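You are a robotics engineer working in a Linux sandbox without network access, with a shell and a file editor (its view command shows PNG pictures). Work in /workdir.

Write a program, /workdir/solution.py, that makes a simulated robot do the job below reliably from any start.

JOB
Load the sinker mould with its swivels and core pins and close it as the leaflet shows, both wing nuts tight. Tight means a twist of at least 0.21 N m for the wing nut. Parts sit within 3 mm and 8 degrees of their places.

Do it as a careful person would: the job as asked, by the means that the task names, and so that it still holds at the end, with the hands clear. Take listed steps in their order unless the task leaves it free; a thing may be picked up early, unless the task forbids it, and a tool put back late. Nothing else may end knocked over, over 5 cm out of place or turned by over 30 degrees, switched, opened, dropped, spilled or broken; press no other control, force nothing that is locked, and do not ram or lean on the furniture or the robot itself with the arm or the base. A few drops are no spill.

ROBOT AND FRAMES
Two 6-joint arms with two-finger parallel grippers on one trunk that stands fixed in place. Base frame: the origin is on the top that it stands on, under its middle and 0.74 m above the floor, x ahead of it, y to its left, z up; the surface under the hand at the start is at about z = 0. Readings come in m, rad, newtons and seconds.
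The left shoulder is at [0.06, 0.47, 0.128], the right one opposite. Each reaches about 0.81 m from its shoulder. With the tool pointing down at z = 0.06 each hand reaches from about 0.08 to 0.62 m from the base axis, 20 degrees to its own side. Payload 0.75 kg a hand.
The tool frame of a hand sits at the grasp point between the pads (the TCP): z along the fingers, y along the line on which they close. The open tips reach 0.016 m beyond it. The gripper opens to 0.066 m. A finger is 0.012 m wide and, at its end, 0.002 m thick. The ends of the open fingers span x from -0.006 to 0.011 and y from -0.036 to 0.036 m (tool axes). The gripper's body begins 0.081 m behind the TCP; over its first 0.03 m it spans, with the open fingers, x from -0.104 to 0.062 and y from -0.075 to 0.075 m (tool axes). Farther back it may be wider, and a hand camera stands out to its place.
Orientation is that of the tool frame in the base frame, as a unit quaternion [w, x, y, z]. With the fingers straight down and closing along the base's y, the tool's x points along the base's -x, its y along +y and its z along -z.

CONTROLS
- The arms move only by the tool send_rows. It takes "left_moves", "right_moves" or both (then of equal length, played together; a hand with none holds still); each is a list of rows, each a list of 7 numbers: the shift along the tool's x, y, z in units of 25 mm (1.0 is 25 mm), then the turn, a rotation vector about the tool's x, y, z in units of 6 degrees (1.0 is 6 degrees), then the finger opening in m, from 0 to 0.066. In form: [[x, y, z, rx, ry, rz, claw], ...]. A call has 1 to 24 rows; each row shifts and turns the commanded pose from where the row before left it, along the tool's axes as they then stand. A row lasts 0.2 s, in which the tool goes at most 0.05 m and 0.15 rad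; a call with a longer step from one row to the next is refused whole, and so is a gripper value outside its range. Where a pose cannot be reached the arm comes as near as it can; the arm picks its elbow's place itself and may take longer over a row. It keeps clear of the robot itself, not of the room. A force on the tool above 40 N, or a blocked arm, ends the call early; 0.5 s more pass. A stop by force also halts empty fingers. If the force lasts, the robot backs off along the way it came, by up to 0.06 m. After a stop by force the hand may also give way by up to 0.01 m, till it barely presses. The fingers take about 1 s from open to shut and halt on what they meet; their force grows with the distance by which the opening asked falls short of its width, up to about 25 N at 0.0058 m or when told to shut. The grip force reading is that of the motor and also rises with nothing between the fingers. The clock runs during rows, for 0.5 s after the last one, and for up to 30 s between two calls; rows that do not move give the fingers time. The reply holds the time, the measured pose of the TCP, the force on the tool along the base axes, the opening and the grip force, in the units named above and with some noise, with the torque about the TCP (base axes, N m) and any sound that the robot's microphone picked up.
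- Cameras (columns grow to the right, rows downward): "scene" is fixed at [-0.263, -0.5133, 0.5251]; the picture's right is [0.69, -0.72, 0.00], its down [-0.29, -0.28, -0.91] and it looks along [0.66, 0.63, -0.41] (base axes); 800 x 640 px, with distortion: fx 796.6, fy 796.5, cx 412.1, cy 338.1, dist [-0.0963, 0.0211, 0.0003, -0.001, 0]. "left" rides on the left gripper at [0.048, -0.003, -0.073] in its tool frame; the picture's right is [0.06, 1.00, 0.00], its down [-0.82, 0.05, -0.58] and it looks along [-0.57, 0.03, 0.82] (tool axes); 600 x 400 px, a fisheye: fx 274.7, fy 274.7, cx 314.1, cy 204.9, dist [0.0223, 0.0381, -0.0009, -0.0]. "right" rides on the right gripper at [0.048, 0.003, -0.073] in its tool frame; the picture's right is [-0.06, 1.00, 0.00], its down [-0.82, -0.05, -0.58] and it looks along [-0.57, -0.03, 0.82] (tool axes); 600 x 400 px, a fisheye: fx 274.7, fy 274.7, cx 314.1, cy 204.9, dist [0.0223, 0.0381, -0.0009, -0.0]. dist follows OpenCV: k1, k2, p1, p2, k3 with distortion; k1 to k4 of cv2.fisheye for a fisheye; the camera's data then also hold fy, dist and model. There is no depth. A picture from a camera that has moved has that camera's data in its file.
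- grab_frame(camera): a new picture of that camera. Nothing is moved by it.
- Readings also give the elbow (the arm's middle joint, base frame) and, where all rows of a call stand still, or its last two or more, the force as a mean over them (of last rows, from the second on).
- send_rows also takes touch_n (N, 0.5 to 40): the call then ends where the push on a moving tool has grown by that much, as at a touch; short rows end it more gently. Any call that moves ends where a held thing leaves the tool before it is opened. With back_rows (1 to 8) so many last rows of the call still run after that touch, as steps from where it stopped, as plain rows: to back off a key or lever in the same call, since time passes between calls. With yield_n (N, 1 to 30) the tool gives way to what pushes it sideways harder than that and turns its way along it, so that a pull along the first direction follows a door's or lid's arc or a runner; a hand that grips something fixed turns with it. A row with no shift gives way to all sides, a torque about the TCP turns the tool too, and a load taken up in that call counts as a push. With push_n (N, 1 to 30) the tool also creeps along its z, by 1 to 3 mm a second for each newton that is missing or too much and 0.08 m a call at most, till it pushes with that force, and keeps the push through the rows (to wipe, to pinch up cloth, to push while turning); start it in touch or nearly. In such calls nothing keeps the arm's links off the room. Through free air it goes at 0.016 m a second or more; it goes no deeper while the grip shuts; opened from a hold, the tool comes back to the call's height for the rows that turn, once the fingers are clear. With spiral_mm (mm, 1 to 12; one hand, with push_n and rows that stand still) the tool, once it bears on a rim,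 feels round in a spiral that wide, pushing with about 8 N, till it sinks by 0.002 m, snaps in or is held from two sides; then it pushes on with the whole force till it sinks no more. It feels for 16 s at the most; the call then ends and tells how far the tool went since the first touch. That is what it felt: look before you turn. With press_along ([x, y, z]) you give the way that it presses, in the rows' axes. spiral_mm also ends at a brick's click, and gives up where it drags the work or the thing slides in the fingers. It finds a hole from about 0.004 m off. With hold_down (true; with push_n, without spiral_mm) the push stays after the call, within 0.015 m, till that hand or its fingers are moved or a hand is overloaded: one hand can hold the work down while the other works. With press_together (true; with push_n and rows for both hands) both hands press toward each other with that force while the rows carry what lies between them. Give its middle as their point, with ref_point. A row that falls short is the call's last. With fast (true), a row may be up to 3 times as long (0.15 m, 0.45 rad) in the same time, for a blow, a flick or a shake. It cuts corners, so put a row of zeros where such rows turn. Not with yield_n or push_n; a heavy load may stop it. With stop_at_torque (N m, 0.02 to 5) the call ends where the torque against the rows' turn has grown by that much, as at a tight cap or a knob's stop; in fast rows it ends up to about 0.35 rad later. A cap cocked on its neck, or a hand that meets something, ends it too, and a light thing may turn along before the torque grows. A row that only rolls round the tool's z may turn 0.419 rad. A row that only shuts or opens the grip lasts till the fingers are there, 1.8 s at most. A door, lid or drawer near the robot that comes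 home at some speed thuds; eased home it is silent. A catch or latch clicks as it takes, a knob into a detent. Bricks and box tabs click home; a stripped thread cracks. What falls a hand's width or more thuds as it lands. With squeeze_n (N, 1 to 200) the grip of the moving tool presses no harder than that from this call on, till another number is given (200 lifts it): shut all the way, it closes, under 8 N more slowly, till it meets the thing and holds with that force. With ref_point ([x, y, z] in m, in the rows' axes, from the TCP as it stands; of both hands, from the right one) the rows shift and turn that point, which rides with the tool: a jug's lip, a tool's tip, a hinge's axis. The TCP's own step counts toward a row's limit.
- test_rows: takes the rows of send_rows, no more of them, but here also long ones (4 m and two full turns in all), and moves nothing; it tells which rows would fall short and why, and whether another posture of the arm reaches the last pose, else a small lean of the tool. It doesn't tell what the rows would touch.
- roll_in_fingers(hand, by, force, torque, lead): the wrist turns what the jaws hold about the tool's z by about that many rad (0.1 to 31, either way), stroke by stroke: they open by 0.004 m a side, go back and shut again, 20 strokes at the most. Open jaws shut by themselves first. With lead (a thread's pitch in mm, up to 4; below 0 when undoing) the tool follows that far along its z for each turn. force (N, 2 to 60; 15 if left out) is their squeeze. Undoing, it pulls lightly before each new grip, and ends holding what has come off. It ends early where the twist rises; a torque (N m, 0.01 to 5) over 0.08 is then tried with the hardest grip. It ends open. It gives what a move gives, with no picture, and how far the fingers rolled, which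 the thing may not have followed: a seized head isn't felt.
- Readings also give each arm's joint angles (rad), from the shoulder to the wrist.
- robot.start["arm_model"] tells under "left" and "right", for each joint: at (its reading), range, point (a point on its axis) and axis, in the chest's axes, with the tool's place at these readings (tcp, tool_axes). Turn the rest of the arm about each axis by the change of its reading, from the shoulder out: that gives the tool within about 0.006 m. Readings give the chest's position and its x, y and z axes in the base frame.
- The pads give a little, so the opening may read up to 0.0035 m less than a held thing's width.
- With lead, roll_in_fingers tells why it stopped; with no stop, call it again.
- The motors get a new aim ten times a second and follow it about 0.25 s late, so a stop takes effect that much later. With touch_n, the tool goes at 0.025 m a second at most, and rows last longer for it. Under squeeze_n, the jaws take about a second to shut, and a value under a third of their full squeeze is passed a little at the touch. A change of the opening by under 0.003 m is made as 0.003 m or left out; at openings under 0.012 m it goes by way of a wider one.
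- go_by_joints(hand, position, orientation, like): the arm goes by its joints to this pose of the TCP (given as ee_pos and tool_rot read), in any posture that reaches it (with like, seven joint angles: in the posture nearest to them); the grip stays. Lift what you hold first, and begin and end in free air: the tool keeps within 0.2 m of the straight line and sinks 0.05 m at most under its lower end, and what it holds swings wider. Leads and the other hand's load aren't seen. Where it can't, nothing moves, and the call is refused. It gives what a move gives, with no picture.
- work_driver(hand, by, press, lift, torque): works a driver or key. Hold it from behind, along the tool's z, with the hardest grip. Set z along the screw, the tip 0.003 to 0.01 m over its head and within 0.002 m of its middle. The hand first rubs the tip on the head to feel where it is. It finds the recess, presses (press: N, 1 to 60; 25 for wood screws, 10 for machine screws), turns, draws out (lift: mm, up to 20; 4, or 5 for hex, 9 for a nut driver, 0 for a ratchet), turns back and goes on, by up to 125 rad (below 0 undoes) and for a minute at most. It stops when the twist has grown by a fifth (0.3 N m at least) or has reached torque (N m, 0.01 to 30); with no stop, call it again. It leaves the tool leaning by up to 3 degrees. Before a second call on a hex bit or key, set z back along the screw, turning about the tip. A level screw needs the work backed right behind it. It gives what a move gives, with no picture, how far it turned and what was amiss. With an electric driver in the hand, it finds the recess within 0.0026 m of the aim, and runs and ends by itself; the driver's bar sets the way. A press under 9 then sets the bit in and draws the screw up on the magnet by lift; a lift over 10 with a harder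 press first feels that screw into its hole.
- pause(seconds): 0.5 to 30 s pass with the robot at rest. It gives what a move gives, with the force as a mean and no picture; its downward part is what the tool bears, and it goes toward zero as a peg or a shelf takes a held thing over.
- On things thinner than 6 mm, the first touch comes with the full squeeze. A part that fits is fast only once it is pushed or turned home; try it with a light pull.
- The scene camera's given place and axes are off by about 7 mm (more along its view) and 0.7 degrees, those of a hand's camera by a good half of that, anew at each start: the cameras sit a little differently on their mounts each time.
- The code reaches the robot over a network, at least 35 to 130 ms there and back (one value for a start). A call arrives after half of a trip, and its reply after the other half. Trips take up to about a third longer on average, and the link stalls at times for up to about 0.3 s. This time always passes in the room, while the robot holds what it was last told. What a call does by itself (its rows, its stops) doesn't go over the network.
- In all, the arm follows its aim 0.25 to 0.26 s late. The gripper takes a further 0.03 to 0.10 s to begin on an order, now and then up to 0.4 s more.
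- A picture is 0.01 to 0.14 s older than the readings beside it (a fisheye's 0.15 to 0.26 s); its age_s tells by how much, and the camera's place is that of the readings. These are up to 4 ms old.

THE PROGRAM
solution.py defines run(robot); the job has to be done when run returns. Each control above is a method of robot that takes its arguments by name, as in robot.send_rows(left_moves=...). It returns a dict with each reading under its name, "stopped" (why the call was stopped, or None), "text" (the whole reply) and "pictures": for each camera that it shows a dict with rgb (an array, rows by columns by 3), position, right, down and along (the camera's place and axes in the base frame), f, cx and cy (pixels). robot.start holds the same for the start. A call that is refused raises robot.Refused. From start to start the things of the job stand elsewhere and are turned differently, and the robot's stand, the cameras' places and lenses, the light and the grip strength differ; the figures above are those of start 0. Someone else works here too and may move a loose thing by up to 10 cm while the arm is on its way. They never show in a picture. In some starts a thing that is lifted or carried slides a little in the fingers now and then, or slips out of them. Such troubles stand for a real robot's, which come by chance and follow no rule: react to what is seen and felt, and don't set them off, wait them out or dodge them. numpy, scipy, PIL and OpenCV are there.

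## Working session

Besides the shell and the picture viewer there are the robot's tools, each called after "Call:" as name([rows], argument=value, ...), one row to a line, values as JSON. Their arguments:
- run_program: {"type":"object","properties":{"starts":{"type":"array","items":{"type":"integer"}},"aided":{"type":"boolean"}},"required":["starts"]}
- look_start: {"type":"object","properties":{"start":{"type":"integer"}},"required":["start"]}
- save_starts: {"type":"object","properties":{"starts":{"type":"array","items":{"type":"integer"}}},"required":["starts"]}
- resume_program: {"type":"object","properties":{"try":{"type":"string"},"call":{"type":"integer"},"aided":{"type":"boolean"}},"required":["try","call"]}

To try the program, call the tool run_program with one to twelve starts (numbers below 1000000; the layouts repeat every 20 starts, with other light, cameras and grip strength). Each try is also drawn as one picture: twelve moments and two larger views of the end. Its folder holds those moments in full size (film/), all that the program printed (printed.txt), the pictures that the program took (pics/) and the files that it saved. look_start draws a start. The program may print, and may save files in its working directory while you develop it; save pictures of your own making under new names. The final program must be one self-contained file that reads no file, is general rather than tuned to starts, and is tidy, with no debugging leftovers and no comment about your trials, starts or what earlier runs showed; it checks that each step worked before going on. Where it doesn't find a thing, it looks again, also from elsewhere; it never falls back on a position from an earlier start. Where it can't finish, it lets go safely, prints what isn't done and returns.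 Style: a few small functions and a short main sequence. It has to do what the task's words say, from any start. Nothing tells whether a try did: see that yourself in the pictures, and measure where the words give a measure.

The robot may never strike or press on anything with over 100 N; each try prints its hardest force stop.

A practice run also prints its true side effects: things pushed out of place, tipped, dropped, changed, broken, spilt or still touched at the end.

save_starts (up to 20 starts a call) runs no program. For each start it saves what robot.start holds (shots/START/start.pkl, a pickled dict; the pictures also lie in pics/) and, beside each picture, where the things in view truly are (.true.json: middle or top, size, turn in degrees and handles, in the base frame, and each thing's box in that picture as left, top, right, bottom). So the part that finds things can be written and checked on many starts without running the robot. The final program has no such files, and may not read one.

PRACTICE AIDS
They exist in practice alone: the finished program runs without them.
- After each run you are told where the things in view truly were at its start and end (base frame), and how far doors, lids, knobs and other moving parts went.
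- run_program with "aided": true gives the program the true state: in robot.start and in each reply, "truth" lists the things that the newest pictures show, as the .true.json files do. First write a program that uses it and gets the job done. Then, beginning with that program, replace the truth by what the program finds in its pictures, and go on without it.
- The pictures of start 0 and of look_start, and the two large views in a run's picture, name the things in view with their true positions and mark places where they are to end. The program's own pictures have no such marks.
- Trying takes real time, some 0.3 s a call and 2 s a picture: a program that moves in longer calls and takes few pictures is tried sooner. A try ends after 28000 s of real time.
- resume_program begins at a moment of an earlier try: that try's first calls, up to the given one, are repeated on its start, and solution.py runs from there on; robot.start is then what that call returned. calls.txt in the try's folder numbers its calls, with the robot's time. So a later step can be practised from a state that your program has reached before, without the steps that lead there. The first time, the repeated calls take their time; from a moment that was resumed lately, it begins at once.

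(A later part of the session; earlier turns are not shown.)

```bash
cd /workdir && ls -la . src dev && cat src/10_geom.py
```

```text
.:
total 44
drwxr-xr-x  8 agent agent 4096 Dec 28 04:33 .
drwxr-xr-x 22 root  root  4096 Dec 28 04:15 ..
drwxr-xr-x  2 agent agent 4096 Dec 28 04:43 dev
drwxr-xr-x  2 agent agent 4096 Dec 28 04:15 pics
drwxr-xr-x 11 agent agent 4096 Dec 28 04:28 runs
drwxr-xr-x 22 agent agent 4096 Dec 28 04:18 shots
-rw-r--r--  1 agent agent 5325 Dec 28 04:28 solution.py
drwxr-xr-x  2 agent agent 4096 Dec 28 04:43 src
drwxr-xr-x  3 agent agent 4096 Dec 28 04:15 start0

dev:
total 381056
drwxr-xr-x 2 agent agent      4096 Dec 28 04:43 .
drwxr-xr-x 8 agent agent      4096 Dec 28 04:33 ..
-rw-r--r-- 1 agent agent    529751 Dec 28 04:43 armdata.pkl
-rw-r--r-- 1 agent agent      2845 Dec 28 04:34 ba.py
-rw-r--r-- 1 agent agent      2674 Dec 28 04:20 base0.py
-rw-r--r-- 1 agent agent      2250 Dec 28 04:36 fing.py
-rw-r--r-- 1 agent agent      1187 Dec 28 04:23 kin.py
-rw-r--r-- 1 agent agent       570 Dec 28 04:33 m0.py
-rw-r--r-- 1 agent agent      3568 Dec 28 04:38 m1.py
-rw-r--r-- 1 agent agent      1027 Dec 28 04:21 mont.py
-rw-r--r-- 1 agent agent      2632 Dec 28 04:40 par.pkl
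-rw-r--r-- 1 agent agent      2632 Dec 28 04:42 par1.0.pkl
-rw-r--r-- 1 agent agent      2632 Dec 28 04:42 par1.01.pkl
-rw-r--r-- 1 agent agent      2632 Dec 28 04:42 par2.2.pkl
-rw-r--r-- 1 agent agent      1331 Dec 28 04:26 plot.py
-rw-r--r-- 1 agent agent      2952 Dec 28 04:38 tools.py
-rw-r--r-- 1 agent agent 158290994 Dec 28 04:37 views.pkl
-rw-r--r-- 1 agent agent  83829146 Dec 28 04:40 views2.pkl
-rw-r--r-- 1 agent agent 147479305 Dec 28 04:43 views3.pkl

src:
total 28
drwxr-xr-x 2 agent agent 4096 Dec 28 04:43 .
drwxr-xr-x 8 agent agent 4096 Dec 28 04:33 ..
-rw-r--r-- 1 agent agent 5931 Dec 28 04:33 10_geom.py
-rw-r--r-- 1 agent agent 8622 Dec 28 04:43 30_vision.py
import cv2
import numpy as np
from scipy.spatial import ConvexHull
from scipy.spatial.transform import Rotation

# ------------------------------------------------------------------ geometry
# Lengths are in mm and poses are 4 x 4 matrices throughout.

X, Y, Z = np.eye(3)


def unit(v):
    v = np.asarray(v, float)
    return v / (np.linalg.norm(v, axis=-1, keepdims=True) + 1e-12)


def pose(position=(0, 0, 0), axes=np.eye(3)):
    T = np.eye(4)
    T[:3, :3], T[:3, 3] = axes, position
    return T


def shift(x=0.0, y=0.0, z=0.0):
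    return pose((x, y, z))


def turn(axis, degrees):
    return pose(axes=cv2.Rodrigues(unit(axis) * np.radians(degrees))[0])


def twist(v):
    """The pose that shifts by v[:3] and turns by the rotation vector v[3:]."""
    return pose(v[:3], cv2.Rodrigues(np.array(v[3:], float))[0])


def untwist(T):
    return np.r_[T[:3, 3], Rotation.from_matrix(T[:3, :3]).as_rotvec()]


def inv(T):
    return pose(-T[:3, :3].T @ T[:3, 3], T[:3, :3].T)


def apply(T, points):
    return np.asarray(points, float) @ T[:3, :3].T + T[:3, 3]


def angle(a, b):
    return np.degrees(np.arccos(np.clip(unit(a) @ unit(b), -1, 1)))


def difference(A, B):
    """How far two poses are apart, in mm and in degrees."""
    v = untwist(inv(A) @ B)
    return np.linalg.norm(v[:3]), np.degrees(np.linalg.norm(v[3:]))


def across(axis):
    """Two unit vectors that make a right-handed frame with axis."""
    u = unit(np.cross(axis, X if abs(axis[0]) < 0.9 else Y))
    return u, np.cross(axis, u)


class Shape:
    """A rigid thing: convex solids that hide what is behind them, and the edges it shows."""

    SPACING = 1.5

    def __init__(self):
        self.hulls, self.corners, self.cones = [], [], []
        self.points, self.tangents = np.zeros((0, 3)), np.zeros((0, 3))

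    def hull(self, corners):
        corners = np.asarray(corners, float)
        planes = np.unique(ConvexHull(corners).equations.round(6), axis=0)
        middle = (corners.min(0) + corners.max(0)) / 2
        self.hulls.append((planes, middle, np.linalg.norm(corners - middle, axis=1).max()))
        self.corners.append(corners)
        return self

    def edge(self, points, tangents):
        self.points = np.vstack([self.points, points])
        self.tangents = np.vstack([self.tangents, np.broadcast_to(unit(tangents), np.shape(points))])

    def path(self, corners, closed=False):
        corners = np.asarray(corners, float)
        ends = np.roll(corners, -1, 0) if closed else corners[1:]
        for a, b in zip(corners, ends):
            length = np.linalg.norm(b - a)
            n = max(1, round(length / (self.SPACING + length / 150)))
            self.edge(a + np.outer((np.arange(n) + 0.5) / n, b - a), b - a)
        return self

    def ring(self, middle, radius, axis=Z):
        u, v = across(axis)
        a = np.linspace(0, 2 * np.pi, max(12, round(2 * np.pi * radius / self.SPACING)), False)[:, None]
        self.edge(middle + radius * (np.cos(a) * u + np.sin(a) * v), np.cos(a) * v - np.sin(a) * u)
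        return self

    def box(self, xs, ys, zs, foot=True):
        low, high = ([(xs[i], ys[j], z) for i, j in ((0, 0), (1, 0), (1, 1), (0, 1))] for z in zs)
        self.path(high, closed=True)
        if foot:
            self.path(low, closed=True)
        for a, b in zip(low, high):
            self.path([a, b])
        return self.hull(low + high)

    def lathe(self, origin, axis, profile, rims=(0, -1)):
        """A convex solid of revolution; profile lists (place along the axis, radius)."""
        origin, (u, v) = np.asarray(origin, float), across(axis)
        a = np.linspace(0, 2 * np.pi, 14, False)[:, None]
        self.hull(np.vstack([origin + s * axis + r * (np.cos(a) * u + np.sin(a) * v) for s, r in profile]))
        for i in rims:
            self.ring(origin + profile[i][0] * axis, profile[i][1], axis)
        for (s0, r0), (s1, r1) in zip(profile, profile[1:]):
            n = max(1, round((s1 - s0) / self.SPACING))
            for k in (np.arange(n) + 0.5) / n:
                self.cones.append(np.r_[origin + (s0 + k * (s1 - s0)) * axis, axis,
                                        r0 + k * (r1 - r0), (r1 - r0) / (s1 - s0)])
        return self

    def edges(self, eye):
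        """Points and tangents of the sharp edges and of the round outlines seen from eye."""
        if not self.cones:
            return self.points, self.tangents
        cones = np.array(self.cones)
        middle, axis, radius, slope = cones[:, :3], cones[:, 3:6], cones[:, 6:7], cones[:, 7:]
        height = ((eye - middle) * axis).sum(1, keepdims=True)
        out = eye - middle - height * axis
        cos = (radius + slope * height) / (np.linalg.norm(out, axis=1, keepdims=True) + 1e-9)
        ok = np.abs(cos[:, 0]) < 0.98
        side = np.sqrt(np.clip(1 - cos ** 2, 0, 1)) * np.cross(axis, unit(out))
        normals = [cos * unit(out) + sign * side for sign in (1, -1)]
        return (np.vstack([self.points] + [(middle + radius * n)[ok] for n in normals]),
                np.vstack([self.tangents] + [unit(axis + slope * n)[ok] for n in normals]))

    def hides(self, eye, points, margin=-0.15):
        """Which points are hidden from eye by this shape, grown by margin."""
        rays = points - eye
        length = np.linalg.norm(rays, axis=1)
        hidden = np.zeros(len(points), bool)
        for planes, middle, radius in self.hulls:
            along = rays @ (middle - eye) / length
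            reach = radius + max(margin, 0)
            near = np.flatnonzero(((middle - eye) @ (middle - eye) - along ** 2 < reach ** 2) & ~hidden)
            rate = rays[near] @ planes[:, :3].T
            t = (margin - planes[:, 3] - planes[:, :3] @ eye) / np.where(rate == 0, 1e-9, rate)
            enter = np.where(rate < 0, t, 0).max(1)
            hidden[near] = np.maximum(enter, 0) < np.minimum(np.where(rate >= 0, t, 1).min(1), 1)
        return hidden
```

```bash
cd /workdir && cat src/30_vision.py && cat dev/kin.py dev/fing.py dev/tools.py
```

```text
# -------------------------------------------------------------------- vision

CHANNELS = np.array([[0.33, 0.9, -0.6], [0.34, 0, 1.2], [0.33, -0.9, -0.6]], np.float32)


class Picture:
    """One camera picture with its lens, prepared for finding edges."""

    def __init__(self, shot):
        self.rgb = np.asarray(shot["rgb"], np.uint8)
        self.size = np.array(self.rgb.shape[1::-1])
        self.focal = np.array([shot["f"], shot.get("fy", shot["f"])])
        self.centre = np.array([shot["cx"], shot["cy"]]) - 0.5
        self.dist = np.asarray(shot.get("dist", np.zeros(5)), float)
        self.fisheye = shot.get("model") == "fisheye"
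        axes = Rotation.from_matrix(np.c_[shot["right"], shot["down"], shot["along"]]).as_matrix()
        self.told = pose(1000 * np.asarray(shot["position"]), axes)
        self.camera = self.told
        self.light = cv2.GaussianBlur(self.rgb.mean(2, dtype=np.float32), (0, 0), 3) + 12
        self.gradients = {}

    def to_pixels(self, points):
        """Pixels of points that are given in the camera's own frame."""
        if self.fisheye:
            r = np.hypot(points[..., 0], points[..., 1]) + 1e-9
            a = np.arctan2(r, points[..., 2])
            scale = a * np.polyval(np.r_[self.dist[3::-1], 1], a * a) / r
        else:
            depth = np.maximum(points[..., 2], 1e-3)
            r2 = np.minimum((points[..., 0] ** 2 + points[..., 1] ** 2) / depth ** 2, 2)
            scale = (1 + r2 * (self.dist[0] + r2 * self.dist[1])) / depth
        return points[..., :2] * scale[..., None] * self.focal + self.centre

    def project(self, points):
        return self.to_pixels(apply(inv(self.camera), points))

    def rays(self, pixels):
        """Directions, in the frame that the camera is placed in, of the rays through pixels."""
        lens = np.array([[self.focal[0], 0, self.centre[0]], [0, self.focal[1], self.centre[1]], [0, 0, 1]])
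        flat = np.asarray(pixels, float).reshape(-1, 1, 2)
        flat = (cv2.fisheye.undistortPoints(flat, lens, self.dist[:4]) if self.fisheye
                else cv2.undistortPoints(flat, lens, self.dist))[:, 0]
        return unit(np.c_[flat, np.ones(len(flat))]) @ self.camera[:3, :3].T

    def on_level(self, pixels, z):
        rays, eye = self.rays(pixels), self.camera[:3, 3]
        return eye + rays * (z - eye[2]) / rays[:, 2:]

    def inside(self, pixels):
        ok = np.all((pixels > 6) & (pixels < self.size - 7), axis=-1)
        if self.fisheye:
            ok &= np.linalg.norm((pixels - self.centre) / self.focal, axis=-1) < 1.08
        return ok

    def gradient(self, blur):
        """Gradients along columns and rows of the brightness and of two colour channels."""
        if blur not in self.gradients:
            mixed = cv2.GaussianBlur(self.rgb.astype(np.float32) @ CHANNELS, (0, 0), blur)
            mixed[..., 1:] = cv2.GaussianBlur(mixed[..., 1:], (0, 0), 0.6)
            self.gradients[blur] = [cv2.Sobel(mixed, -1, *d, scale=np.hypot(blur, 1) / 8) for d in ((1, 0), (0, 1))]
        return self.gradients[blur]

    def contrast(self, pixels, normals, blur, lit_at=None):
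        """How clearly an edge with these normals runs through these pixels, from 0 to 1."""
        gx, gy = (sample(g, pixels) for g in self.gradient(blur))
        nx, ny = normals[..., :1], normals[..., 1:]
        over = np.linalg.norm(gx * nx + gy * ny, axis=-1)
        along = np.linalg.norm(gy * nx - gx * ny, axis=-1)
        light = sample(self.light, pixels if lit_at is None else lit_at)
        strength = np.maximum((over - 0.7 * along) / light - 0.008, 0)
        return strength / (strength + 0.05)


def sample(image, pixels):
    spots = pixels.reshape(-1, pixels.shape[-2], 2).astype(np.float32)
    values = cv2.remap(image, spots, None, cv2.INTER_LINEAR, borderMode=cv2.BORDER_REPLICATE)
    return values.reshape(pixels.shape[:-1] + image.shape[2:])


def visible_edges(picture, things, screens=(), margin=-0.15):
    """Edge points and tangents of the (shape, pose) pairs in things that the picture can show."""
    eye, points, tangents = picture.camera[:3, 3], [], []
    for shape, T in things:
        p, t = shape.edges(apply(inv(T), eye))
        points.append(apply(T, p))
        tangents.append(t @ T[:3, :3].T)
    points, tangents = np.vstack(points), np.vstack(tangents)
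    pixels = picture.project(points)
    keep = np.flatnonzero(picture.inside(pixels) & (np.abs((unit(points - eye) * tangents).sum(1)) < 0.97))
    for group, grown in ((screens, margin), (things, -0.15)):
        for shape, T in group:
            keep = keep[~shape.hides(apply(inv(T), eye), apply(inv(T), points[keep]), grown)]
    heading = picture.project(points[keep] + 0.1 * tangents[keep]) - pixels[keep]
    cells = np.c_[pixels[keep] // 3, np.arctan2(heading[:, 1], heading[:, 0]) % np.pi // 0.8]
    keep = keep[np.unique(cells, axis=0, return_index=True)[1]]
    return points[keep], tangents[keep]


def image_edges(picture, points, tangents):
    """Pixels and unit normals of edge points that are given in the camera's frame."""
    pixels = picture.to_pixels(points)
    heading = unit(picture.to_pixels(points + 0.1 * tangents) - pixels)
    return pixels, heading[..., ::-1] * (-1, 1)


def edge_score(picture, points, tangents, motions, blur):
    """Mean contrast under the edge points for each of several motions of them."""
    scores = []
    for chunk in np.array_split(inv(picture.camera) @ np.asarray(motions), len(motions) // 200 + 1):
        turned = chunk[:, :3, :3].transpose(0, 2, 1)
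        pixels, normals = image_edges(picture, points @ turned + chunk[:, None, :3, 3], tangents @ turned)
        scores.append((picture.contrast(pixels, normals, blur) * picture.inside(pixels)).mean(1))
    return np.concatenate(scores)


def edge_offsets(picture, pixels, normals, reach):
    """For each edge point the offset along its normal to the likeliest edge, and its contrast."""
    steps = np.arange(-np.ceil(reach) - 1, np.ceil(reach) + 1.1, 0.5)
    profile = picture.contrast(pixels[:, None] + steps[:, None] * normals[:, None], normals[:, None],
                               0.7 if reach < 4 else 1.2, pixels[:, None])
    before, here, after = profile[:, :-2], profile[:, 1:-1], profile[:, 2:]
    peaks = np.where((here >= before) & (here > after), here, 0)
    best = (peaks * np.exp(-(steps[1:-1] / reach) ** 2)).argmax(1)[:, None]
    wide = np.pad(profile, ((0, 0), (1, 1)), mode="edge")
    b, h, a = (np.take_along_axis(wide, best + k, 1)[:, 0] for k in (0, 2, 4))
    fine = np.clip((b - a) / np.minimum(2 * (b - 2 * h + a), -1e-6), -0.5, 0.5)
    return steps[best[:, 0] + 1] + fine, np.take_along_axis(peaks, best, 1)[:, 0]


def edge_equations(picture, points, tangents, frame, reach):
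    """Normal equations for the twist, taken in frame, that lays the points on the picture's edges."""
    if len(points) == 0:
        return np.zeros((6, 6)), np.zeros(6), 0.0
    to_camera = inv(picture.camera)
    local = apply(to_camera, points)
    pixels, normals = image_edges(picture, local, tangents @ to_camera[:3, :3].T)
    offsets, strength = edge_offsets(picture, pixels, normals, reach)
    weights = strength * np.clip(1 - (offsets / (1.2 * reach)) ** 2, 0, 1) ** 2
    axes = (to_camera @ frame)[:3, :3]
    slope = np.stack([((picture.to_pixels(local + 0.01 * a) - pixels) * normals).sum(1) / 0.01 for a in axes.T], 1)
    J = np.c_[slope, np.cross(apply(inv(frame), points), slope)]
    weights = weights / max(1.0, reach / 1.5) ** 2
    return (J.T * weights) @ J, (J.T * weights) @ offsets, ((strength > 0.2) & (np.abs(offsets) < 1.2)).sum()


def fit_edges(views, start, sigma, reaches=(6, 4, 3, 2, 1.5, 1.5), prior=None):
    """Refines the pose of a thing on its edges.

    views lists (picture, points, tangents) with the edges in the thing's frame; sigma gives how far
    (mm along and degrees about the thing's axes) it may be from prior. Returns the pose, the share
    of the points that lie on an edge, and the pose's information matrix.
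    """
    T, prior = start, start if prior is None else prior
    stiffness = np.diag(1 / np.r_[sigma[:3], np.radians(sigma[3:])] ** 2)
    for reach in reaches:
        H, g, matched = stiffness.copy(), stiffness @ untwist(inv(T) @ prior), 0
        for picture, points, tangents in views:
            dH, dg, count = edge_equations(picture, apply(T, points), tangents @ T[:3, :3].T, T, reach)
            H, g, matched = H + dH, g + dg, matched + count
        T = T @ twist(np.linalg.solve(H, g))
    return T, matched / max(1, sum(len(view[1]) for view in views)), H
import numpy as np
from scipy.spatial.transform import Rotation as Rot
def Rx(a): c,s=np.cos(a),np.sin(a); return np.array([[1,0,0],[0,c,-s],[0,s,c]])
def Ry(a): c,s=np.cos(a),np.sin(a); return np.array([[c,0,s],[0,1,0],[-s,0,c]])
def Rz(a): c,s=np.cos(a),np.sin(a); return np.array([[c,-s,0],[s,c,0],[0,0,1]])
MT=np.array([[0,0,1],[0,1,0],[-1,0,0.]])
def sh(side): return np.array([0.06,0.47 if side=='left' else -0.47,0.128])
def fk(side,a):
    R=Rz(a[0])@Ry(a[1]); e=sh(side)+R@[0.06,0,0.3]
    R=R@Ry(a[2]); w=e+R@[0.3,0,0]
    R=R@Rx(a[3])@Ry(a[4])@Rx(a[5])@MT
    return w+0.2*R[:,2],R,e
def ik(side,p,R):
    w=np.array(p)-0.2*R[:,2]-sh(side); a1=np.arctan2(w[1],w[0]); r=np.hypot(w[0],w[1]); d=np.linalg.norm(w)
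    L1=np.hypot(.06,.3);L2=.3
    if d>L1+L2: return None
    A=np.arccos((L1*L1+d*d-L2*L2)/(2*L1*d)); B=np.arccos((L2*L2+d*d-L1*L1)/(2*L2*d)); el=np.arctan2(w[2],r)
    a2=np.arctan2(.3,.06)-(el+A); a3=-(el-B)-a2
    W=(Rz(a1)@Ry(a2+a3)).T@R@MT.T
    return np.array([a1,a2,a3,np.arctan2(W[1,0],-W[2,0]),np.arccos(W[0,0]),np.arctan2(W[0,1],W[0,2])])
def jr(side,j):
    s=-1 if side=='left' else 1
    return np.array([s*j[0],j[1],j[3]-np.pi/2,s*j[4],j[5],s*j[6]])
def make_finger(side):
    """One finger in the tool frame, at an opening of zero."""
    m = np.array([1, side, 1])
    s = Shape().path(m * [(7.8, 0, 15.1), (-1.6, 0, 15.1), (-22, 5.72, -39.9)])
    s.path(m * [(7.8, 2, 15.1), (16.47, 20.9, -27.9)])
    s.hull(m * [(7.8, 0, 15.1), (-1.6, 0, 15.1), (7.8, 2, 15.1), (-1.6, 2, 15.1),
                (-28, 7.4, -56), (-28, 33, -56), (18.7, 5.7, -40), (18.7, 26.2, -40)])
    s.hull(m * [(10 + 12 * np.cos(a), y, -48 + 12 * np.sin(a)) for a in np.arange(0, 6.2, 0.52) for y in (6.5, 33)])
    return s.hull(m * [(x, y, z) for x in (-30, 12) for y in (6.5, 42) for z in (-56, -80)])
FINGERS = {side: make_finger(side) for side in (-1, 1)}
def fingers_at(tool, opening):
    return [(FINGERS[side], tool @ shift(y=side * opening / 2)) for side in (-1, 1)]
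def mount_of(shots,side):
    views=[]
    for sh_,w in shots:
        pic=Picture(sh_); pic.camera=toolcam(side); P,T=flat_edges(fingers_at(np.eye(4),w),np.zeros(3)); views.append((pic,P,T))
    pic,P,T=views[0]; r=np.arange(-9,9.1,1.)
    M=[pic.camera@shift(a,b,c)@inv(pic.camera) for a in r for b in r for c in np.arange(-14,14.1,2)]
    m=M[edge_score(pic,P,T,M,2.).argmax()]
    T,share,_=fit_edges(views,m,(4,3,4,.25,.25,.25),prior=np.eye(4))
    return inv(T)@toolcam(side),share
def coarse(pic,things,screens,span=6,roll=4,k=4):
    P,T=visible_edges(pic,things,screens,4); i=np.random.default_rng(0).permutation(len(P))[:400]; C=pic.camera
    r=np.radians(np.arange(-span,span+.1,.6))
    V=np.array([(0,0,0,a,b,c) for a in r for b in r for c in np.radians(np.arange(-roll,roll+.1,2))])
    M=[C@twist(v)@inv(C) for v in V]; sc=edge_score(pic,P[i],T[i],M,2.5); best=(-1,None)
    for n in range(k):
        j=sc.argmax(); sc[np.linalg.norm(V-V[j],axis=1)<np.radians(2.1)]=0
        pic.camera=inv(M[j])@C
        for reaches in ((10,8,6,5),(4,3,2,1.5,1.5)):
            P2,T2=visible_edges(pic,things,screens_at(pic,screens,C),2); c=pic.camera
            F,share,_=fit_edges([(pic,apply(inv(c),P2),T2@c[:3,:3])],c,(10,10,10,5,5,5),reaches); pic.camera=c@inv(F)@c
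        if share>best[0]: best=(share,pic.camera)
    pic.camera=best[1]; return best[0]
def screens_at(pic,screens,C): return [(s,pic.camera@inv(C)@T) for s,T in screens]
import sys,pickle,glob,json,time
sys.path.insert(0,'/workdir/dev')
from plot import *
def load(*names):
    g=sys._getframe(1).f_globals
    for n in names:
        f=glob.glob(f'/workdir/src/{n}*.py') or [f'/workdir/dev/{n}.py']
        exec(compile(open(f[0]).read(),f[0],'exec'),g)
np.set_printoptions(precision=2,suppress=True,linewidth=170)
def shot(path):
    d=json.load(open(path[:-4]+'.json')); d['rgb']=cv2.imread(path)[...,::-1].copy(); return d
def overlay(pic,groups,scale=2,crop=None,gamma=0.8,r=1):
    im=(255*(pic.rgb[...,::-1]/255.)**gamma).astype(np.uint8)
    x0,y0,x1,y1=[int(v) for v in (crop or (0,0,*pic.size))]
    x0=max(x0,0);y0=max(y0,0)
    im=cv2.resize(im[y0:y1,x0:x1],None,fx=scale,fy=scale,interpolation=cv2.INTER_CUBIC)
    for P,c in zip(groups,[(0,255,0),(255,0,255),(255,255,0),(0,0,255),(255,0,0)]*9):
        if len(P)==0: continue
        uv=pic.project(P) if np.shape(P)[-1]==3 else np.array(P)
        for u in (uv-(x0,y0)+0.5)*scale-0.5:
            if np.abs(u).max()<1e4: cv2.circle(im,(int(u[0]*16),int(u[1]*16)),int(r*12),c,-1,cv2.LINE_AA,4)
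    return im
def ortho(pic,origin,u,v,ur,vr,k=8,step=5,gamma=0.8):
    """image of plane origin+a*u+b*v ; a horizontal in ur, b vertical (up) in vr"""
    a=np.linspace(ur[0],ur[1],int(abs(ur[1]-ur[0])*k));b=np.linspace(vr[1],vr[0],int(abs(vr[1]-vr[0])*k))
    A,B=np.meshgrid(a,b); P=np.array(origin)+A[...,None]*u+B[...,None]*v
    im=cv2.remap(pic.rgb[...,::-1].copy(),pic.project(P).astype(np.float32),None,cv2.INTER_CUBIC)
    im=(255*(im/255.)**gamma).astype(np.uint8); o=im.copy()
    for t in range(-400,400,step):
        i=np.abs(a-t).argmin(); j=np.abs(b-t).argmin()
        if 0<i<len(a)-1:
            cv2.line(o,(i,0),(i,len(b)),(0,255,255) if t%10==0 else (255,255,0),1)
            if t%10==0: cv2.putText(im,str(t),(i-10,12),0,.45,(0,255,0)); cv2.putText(o,str(t),(i-10,12),0,.45,(0,255,0))
        if 0<j<len(b)-1:
            cv2.line(o,(0,j),(len(a),j),(0,255,255) if t%10==0 else (255,255,0),1)
            if t%10==0: cv2.putText(im,str(t),(0,j+4),0,.45,(0,255,0)); cv2.putText(o,str(t),(0,j+4),0,.45,(0,255,0))
    return cv2.addWeighted(im,.75,o,.25,0)
def getviews(g,f='/workdir/dev/views.pkl'):
    V=pickle.load(open(f,'rb'))
    for v in V:
        v['pic']=g['Picture'](v['shot']); v['pic'].camera=v['camera']
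    return V
def best_views(g,V,point,normal,n=3,half=20,u=None,v=None):
    sc=[]
    u_,v_=g['across'](np.array(normal,float))
    for w in V:
        pic=w['pic']; eye=pic.camera[:3,3]; P=np.array(point)+np.array([(a*u_+b*v_)*half for a in np.linspace(-1,1,5) for b in np.linspace(-1,1,5)])
        ok=pic.inside(pic.project(P))
        for s,T in g['fingers_at'](pic.camera@g['inv'](w['mount']),w['w']): ok&=~s.hides(g['apply'](g['inv'](T),eye),g['apply'](g['inv'](T),P),0)
        d=eye-point; sc.append(ok.mean()**3*max(0,g['unit'](d)@normal)**2/np.linalg.norm(d))
    return [V[i] for i in np.argsort(sc)[::-1][:n]]
```

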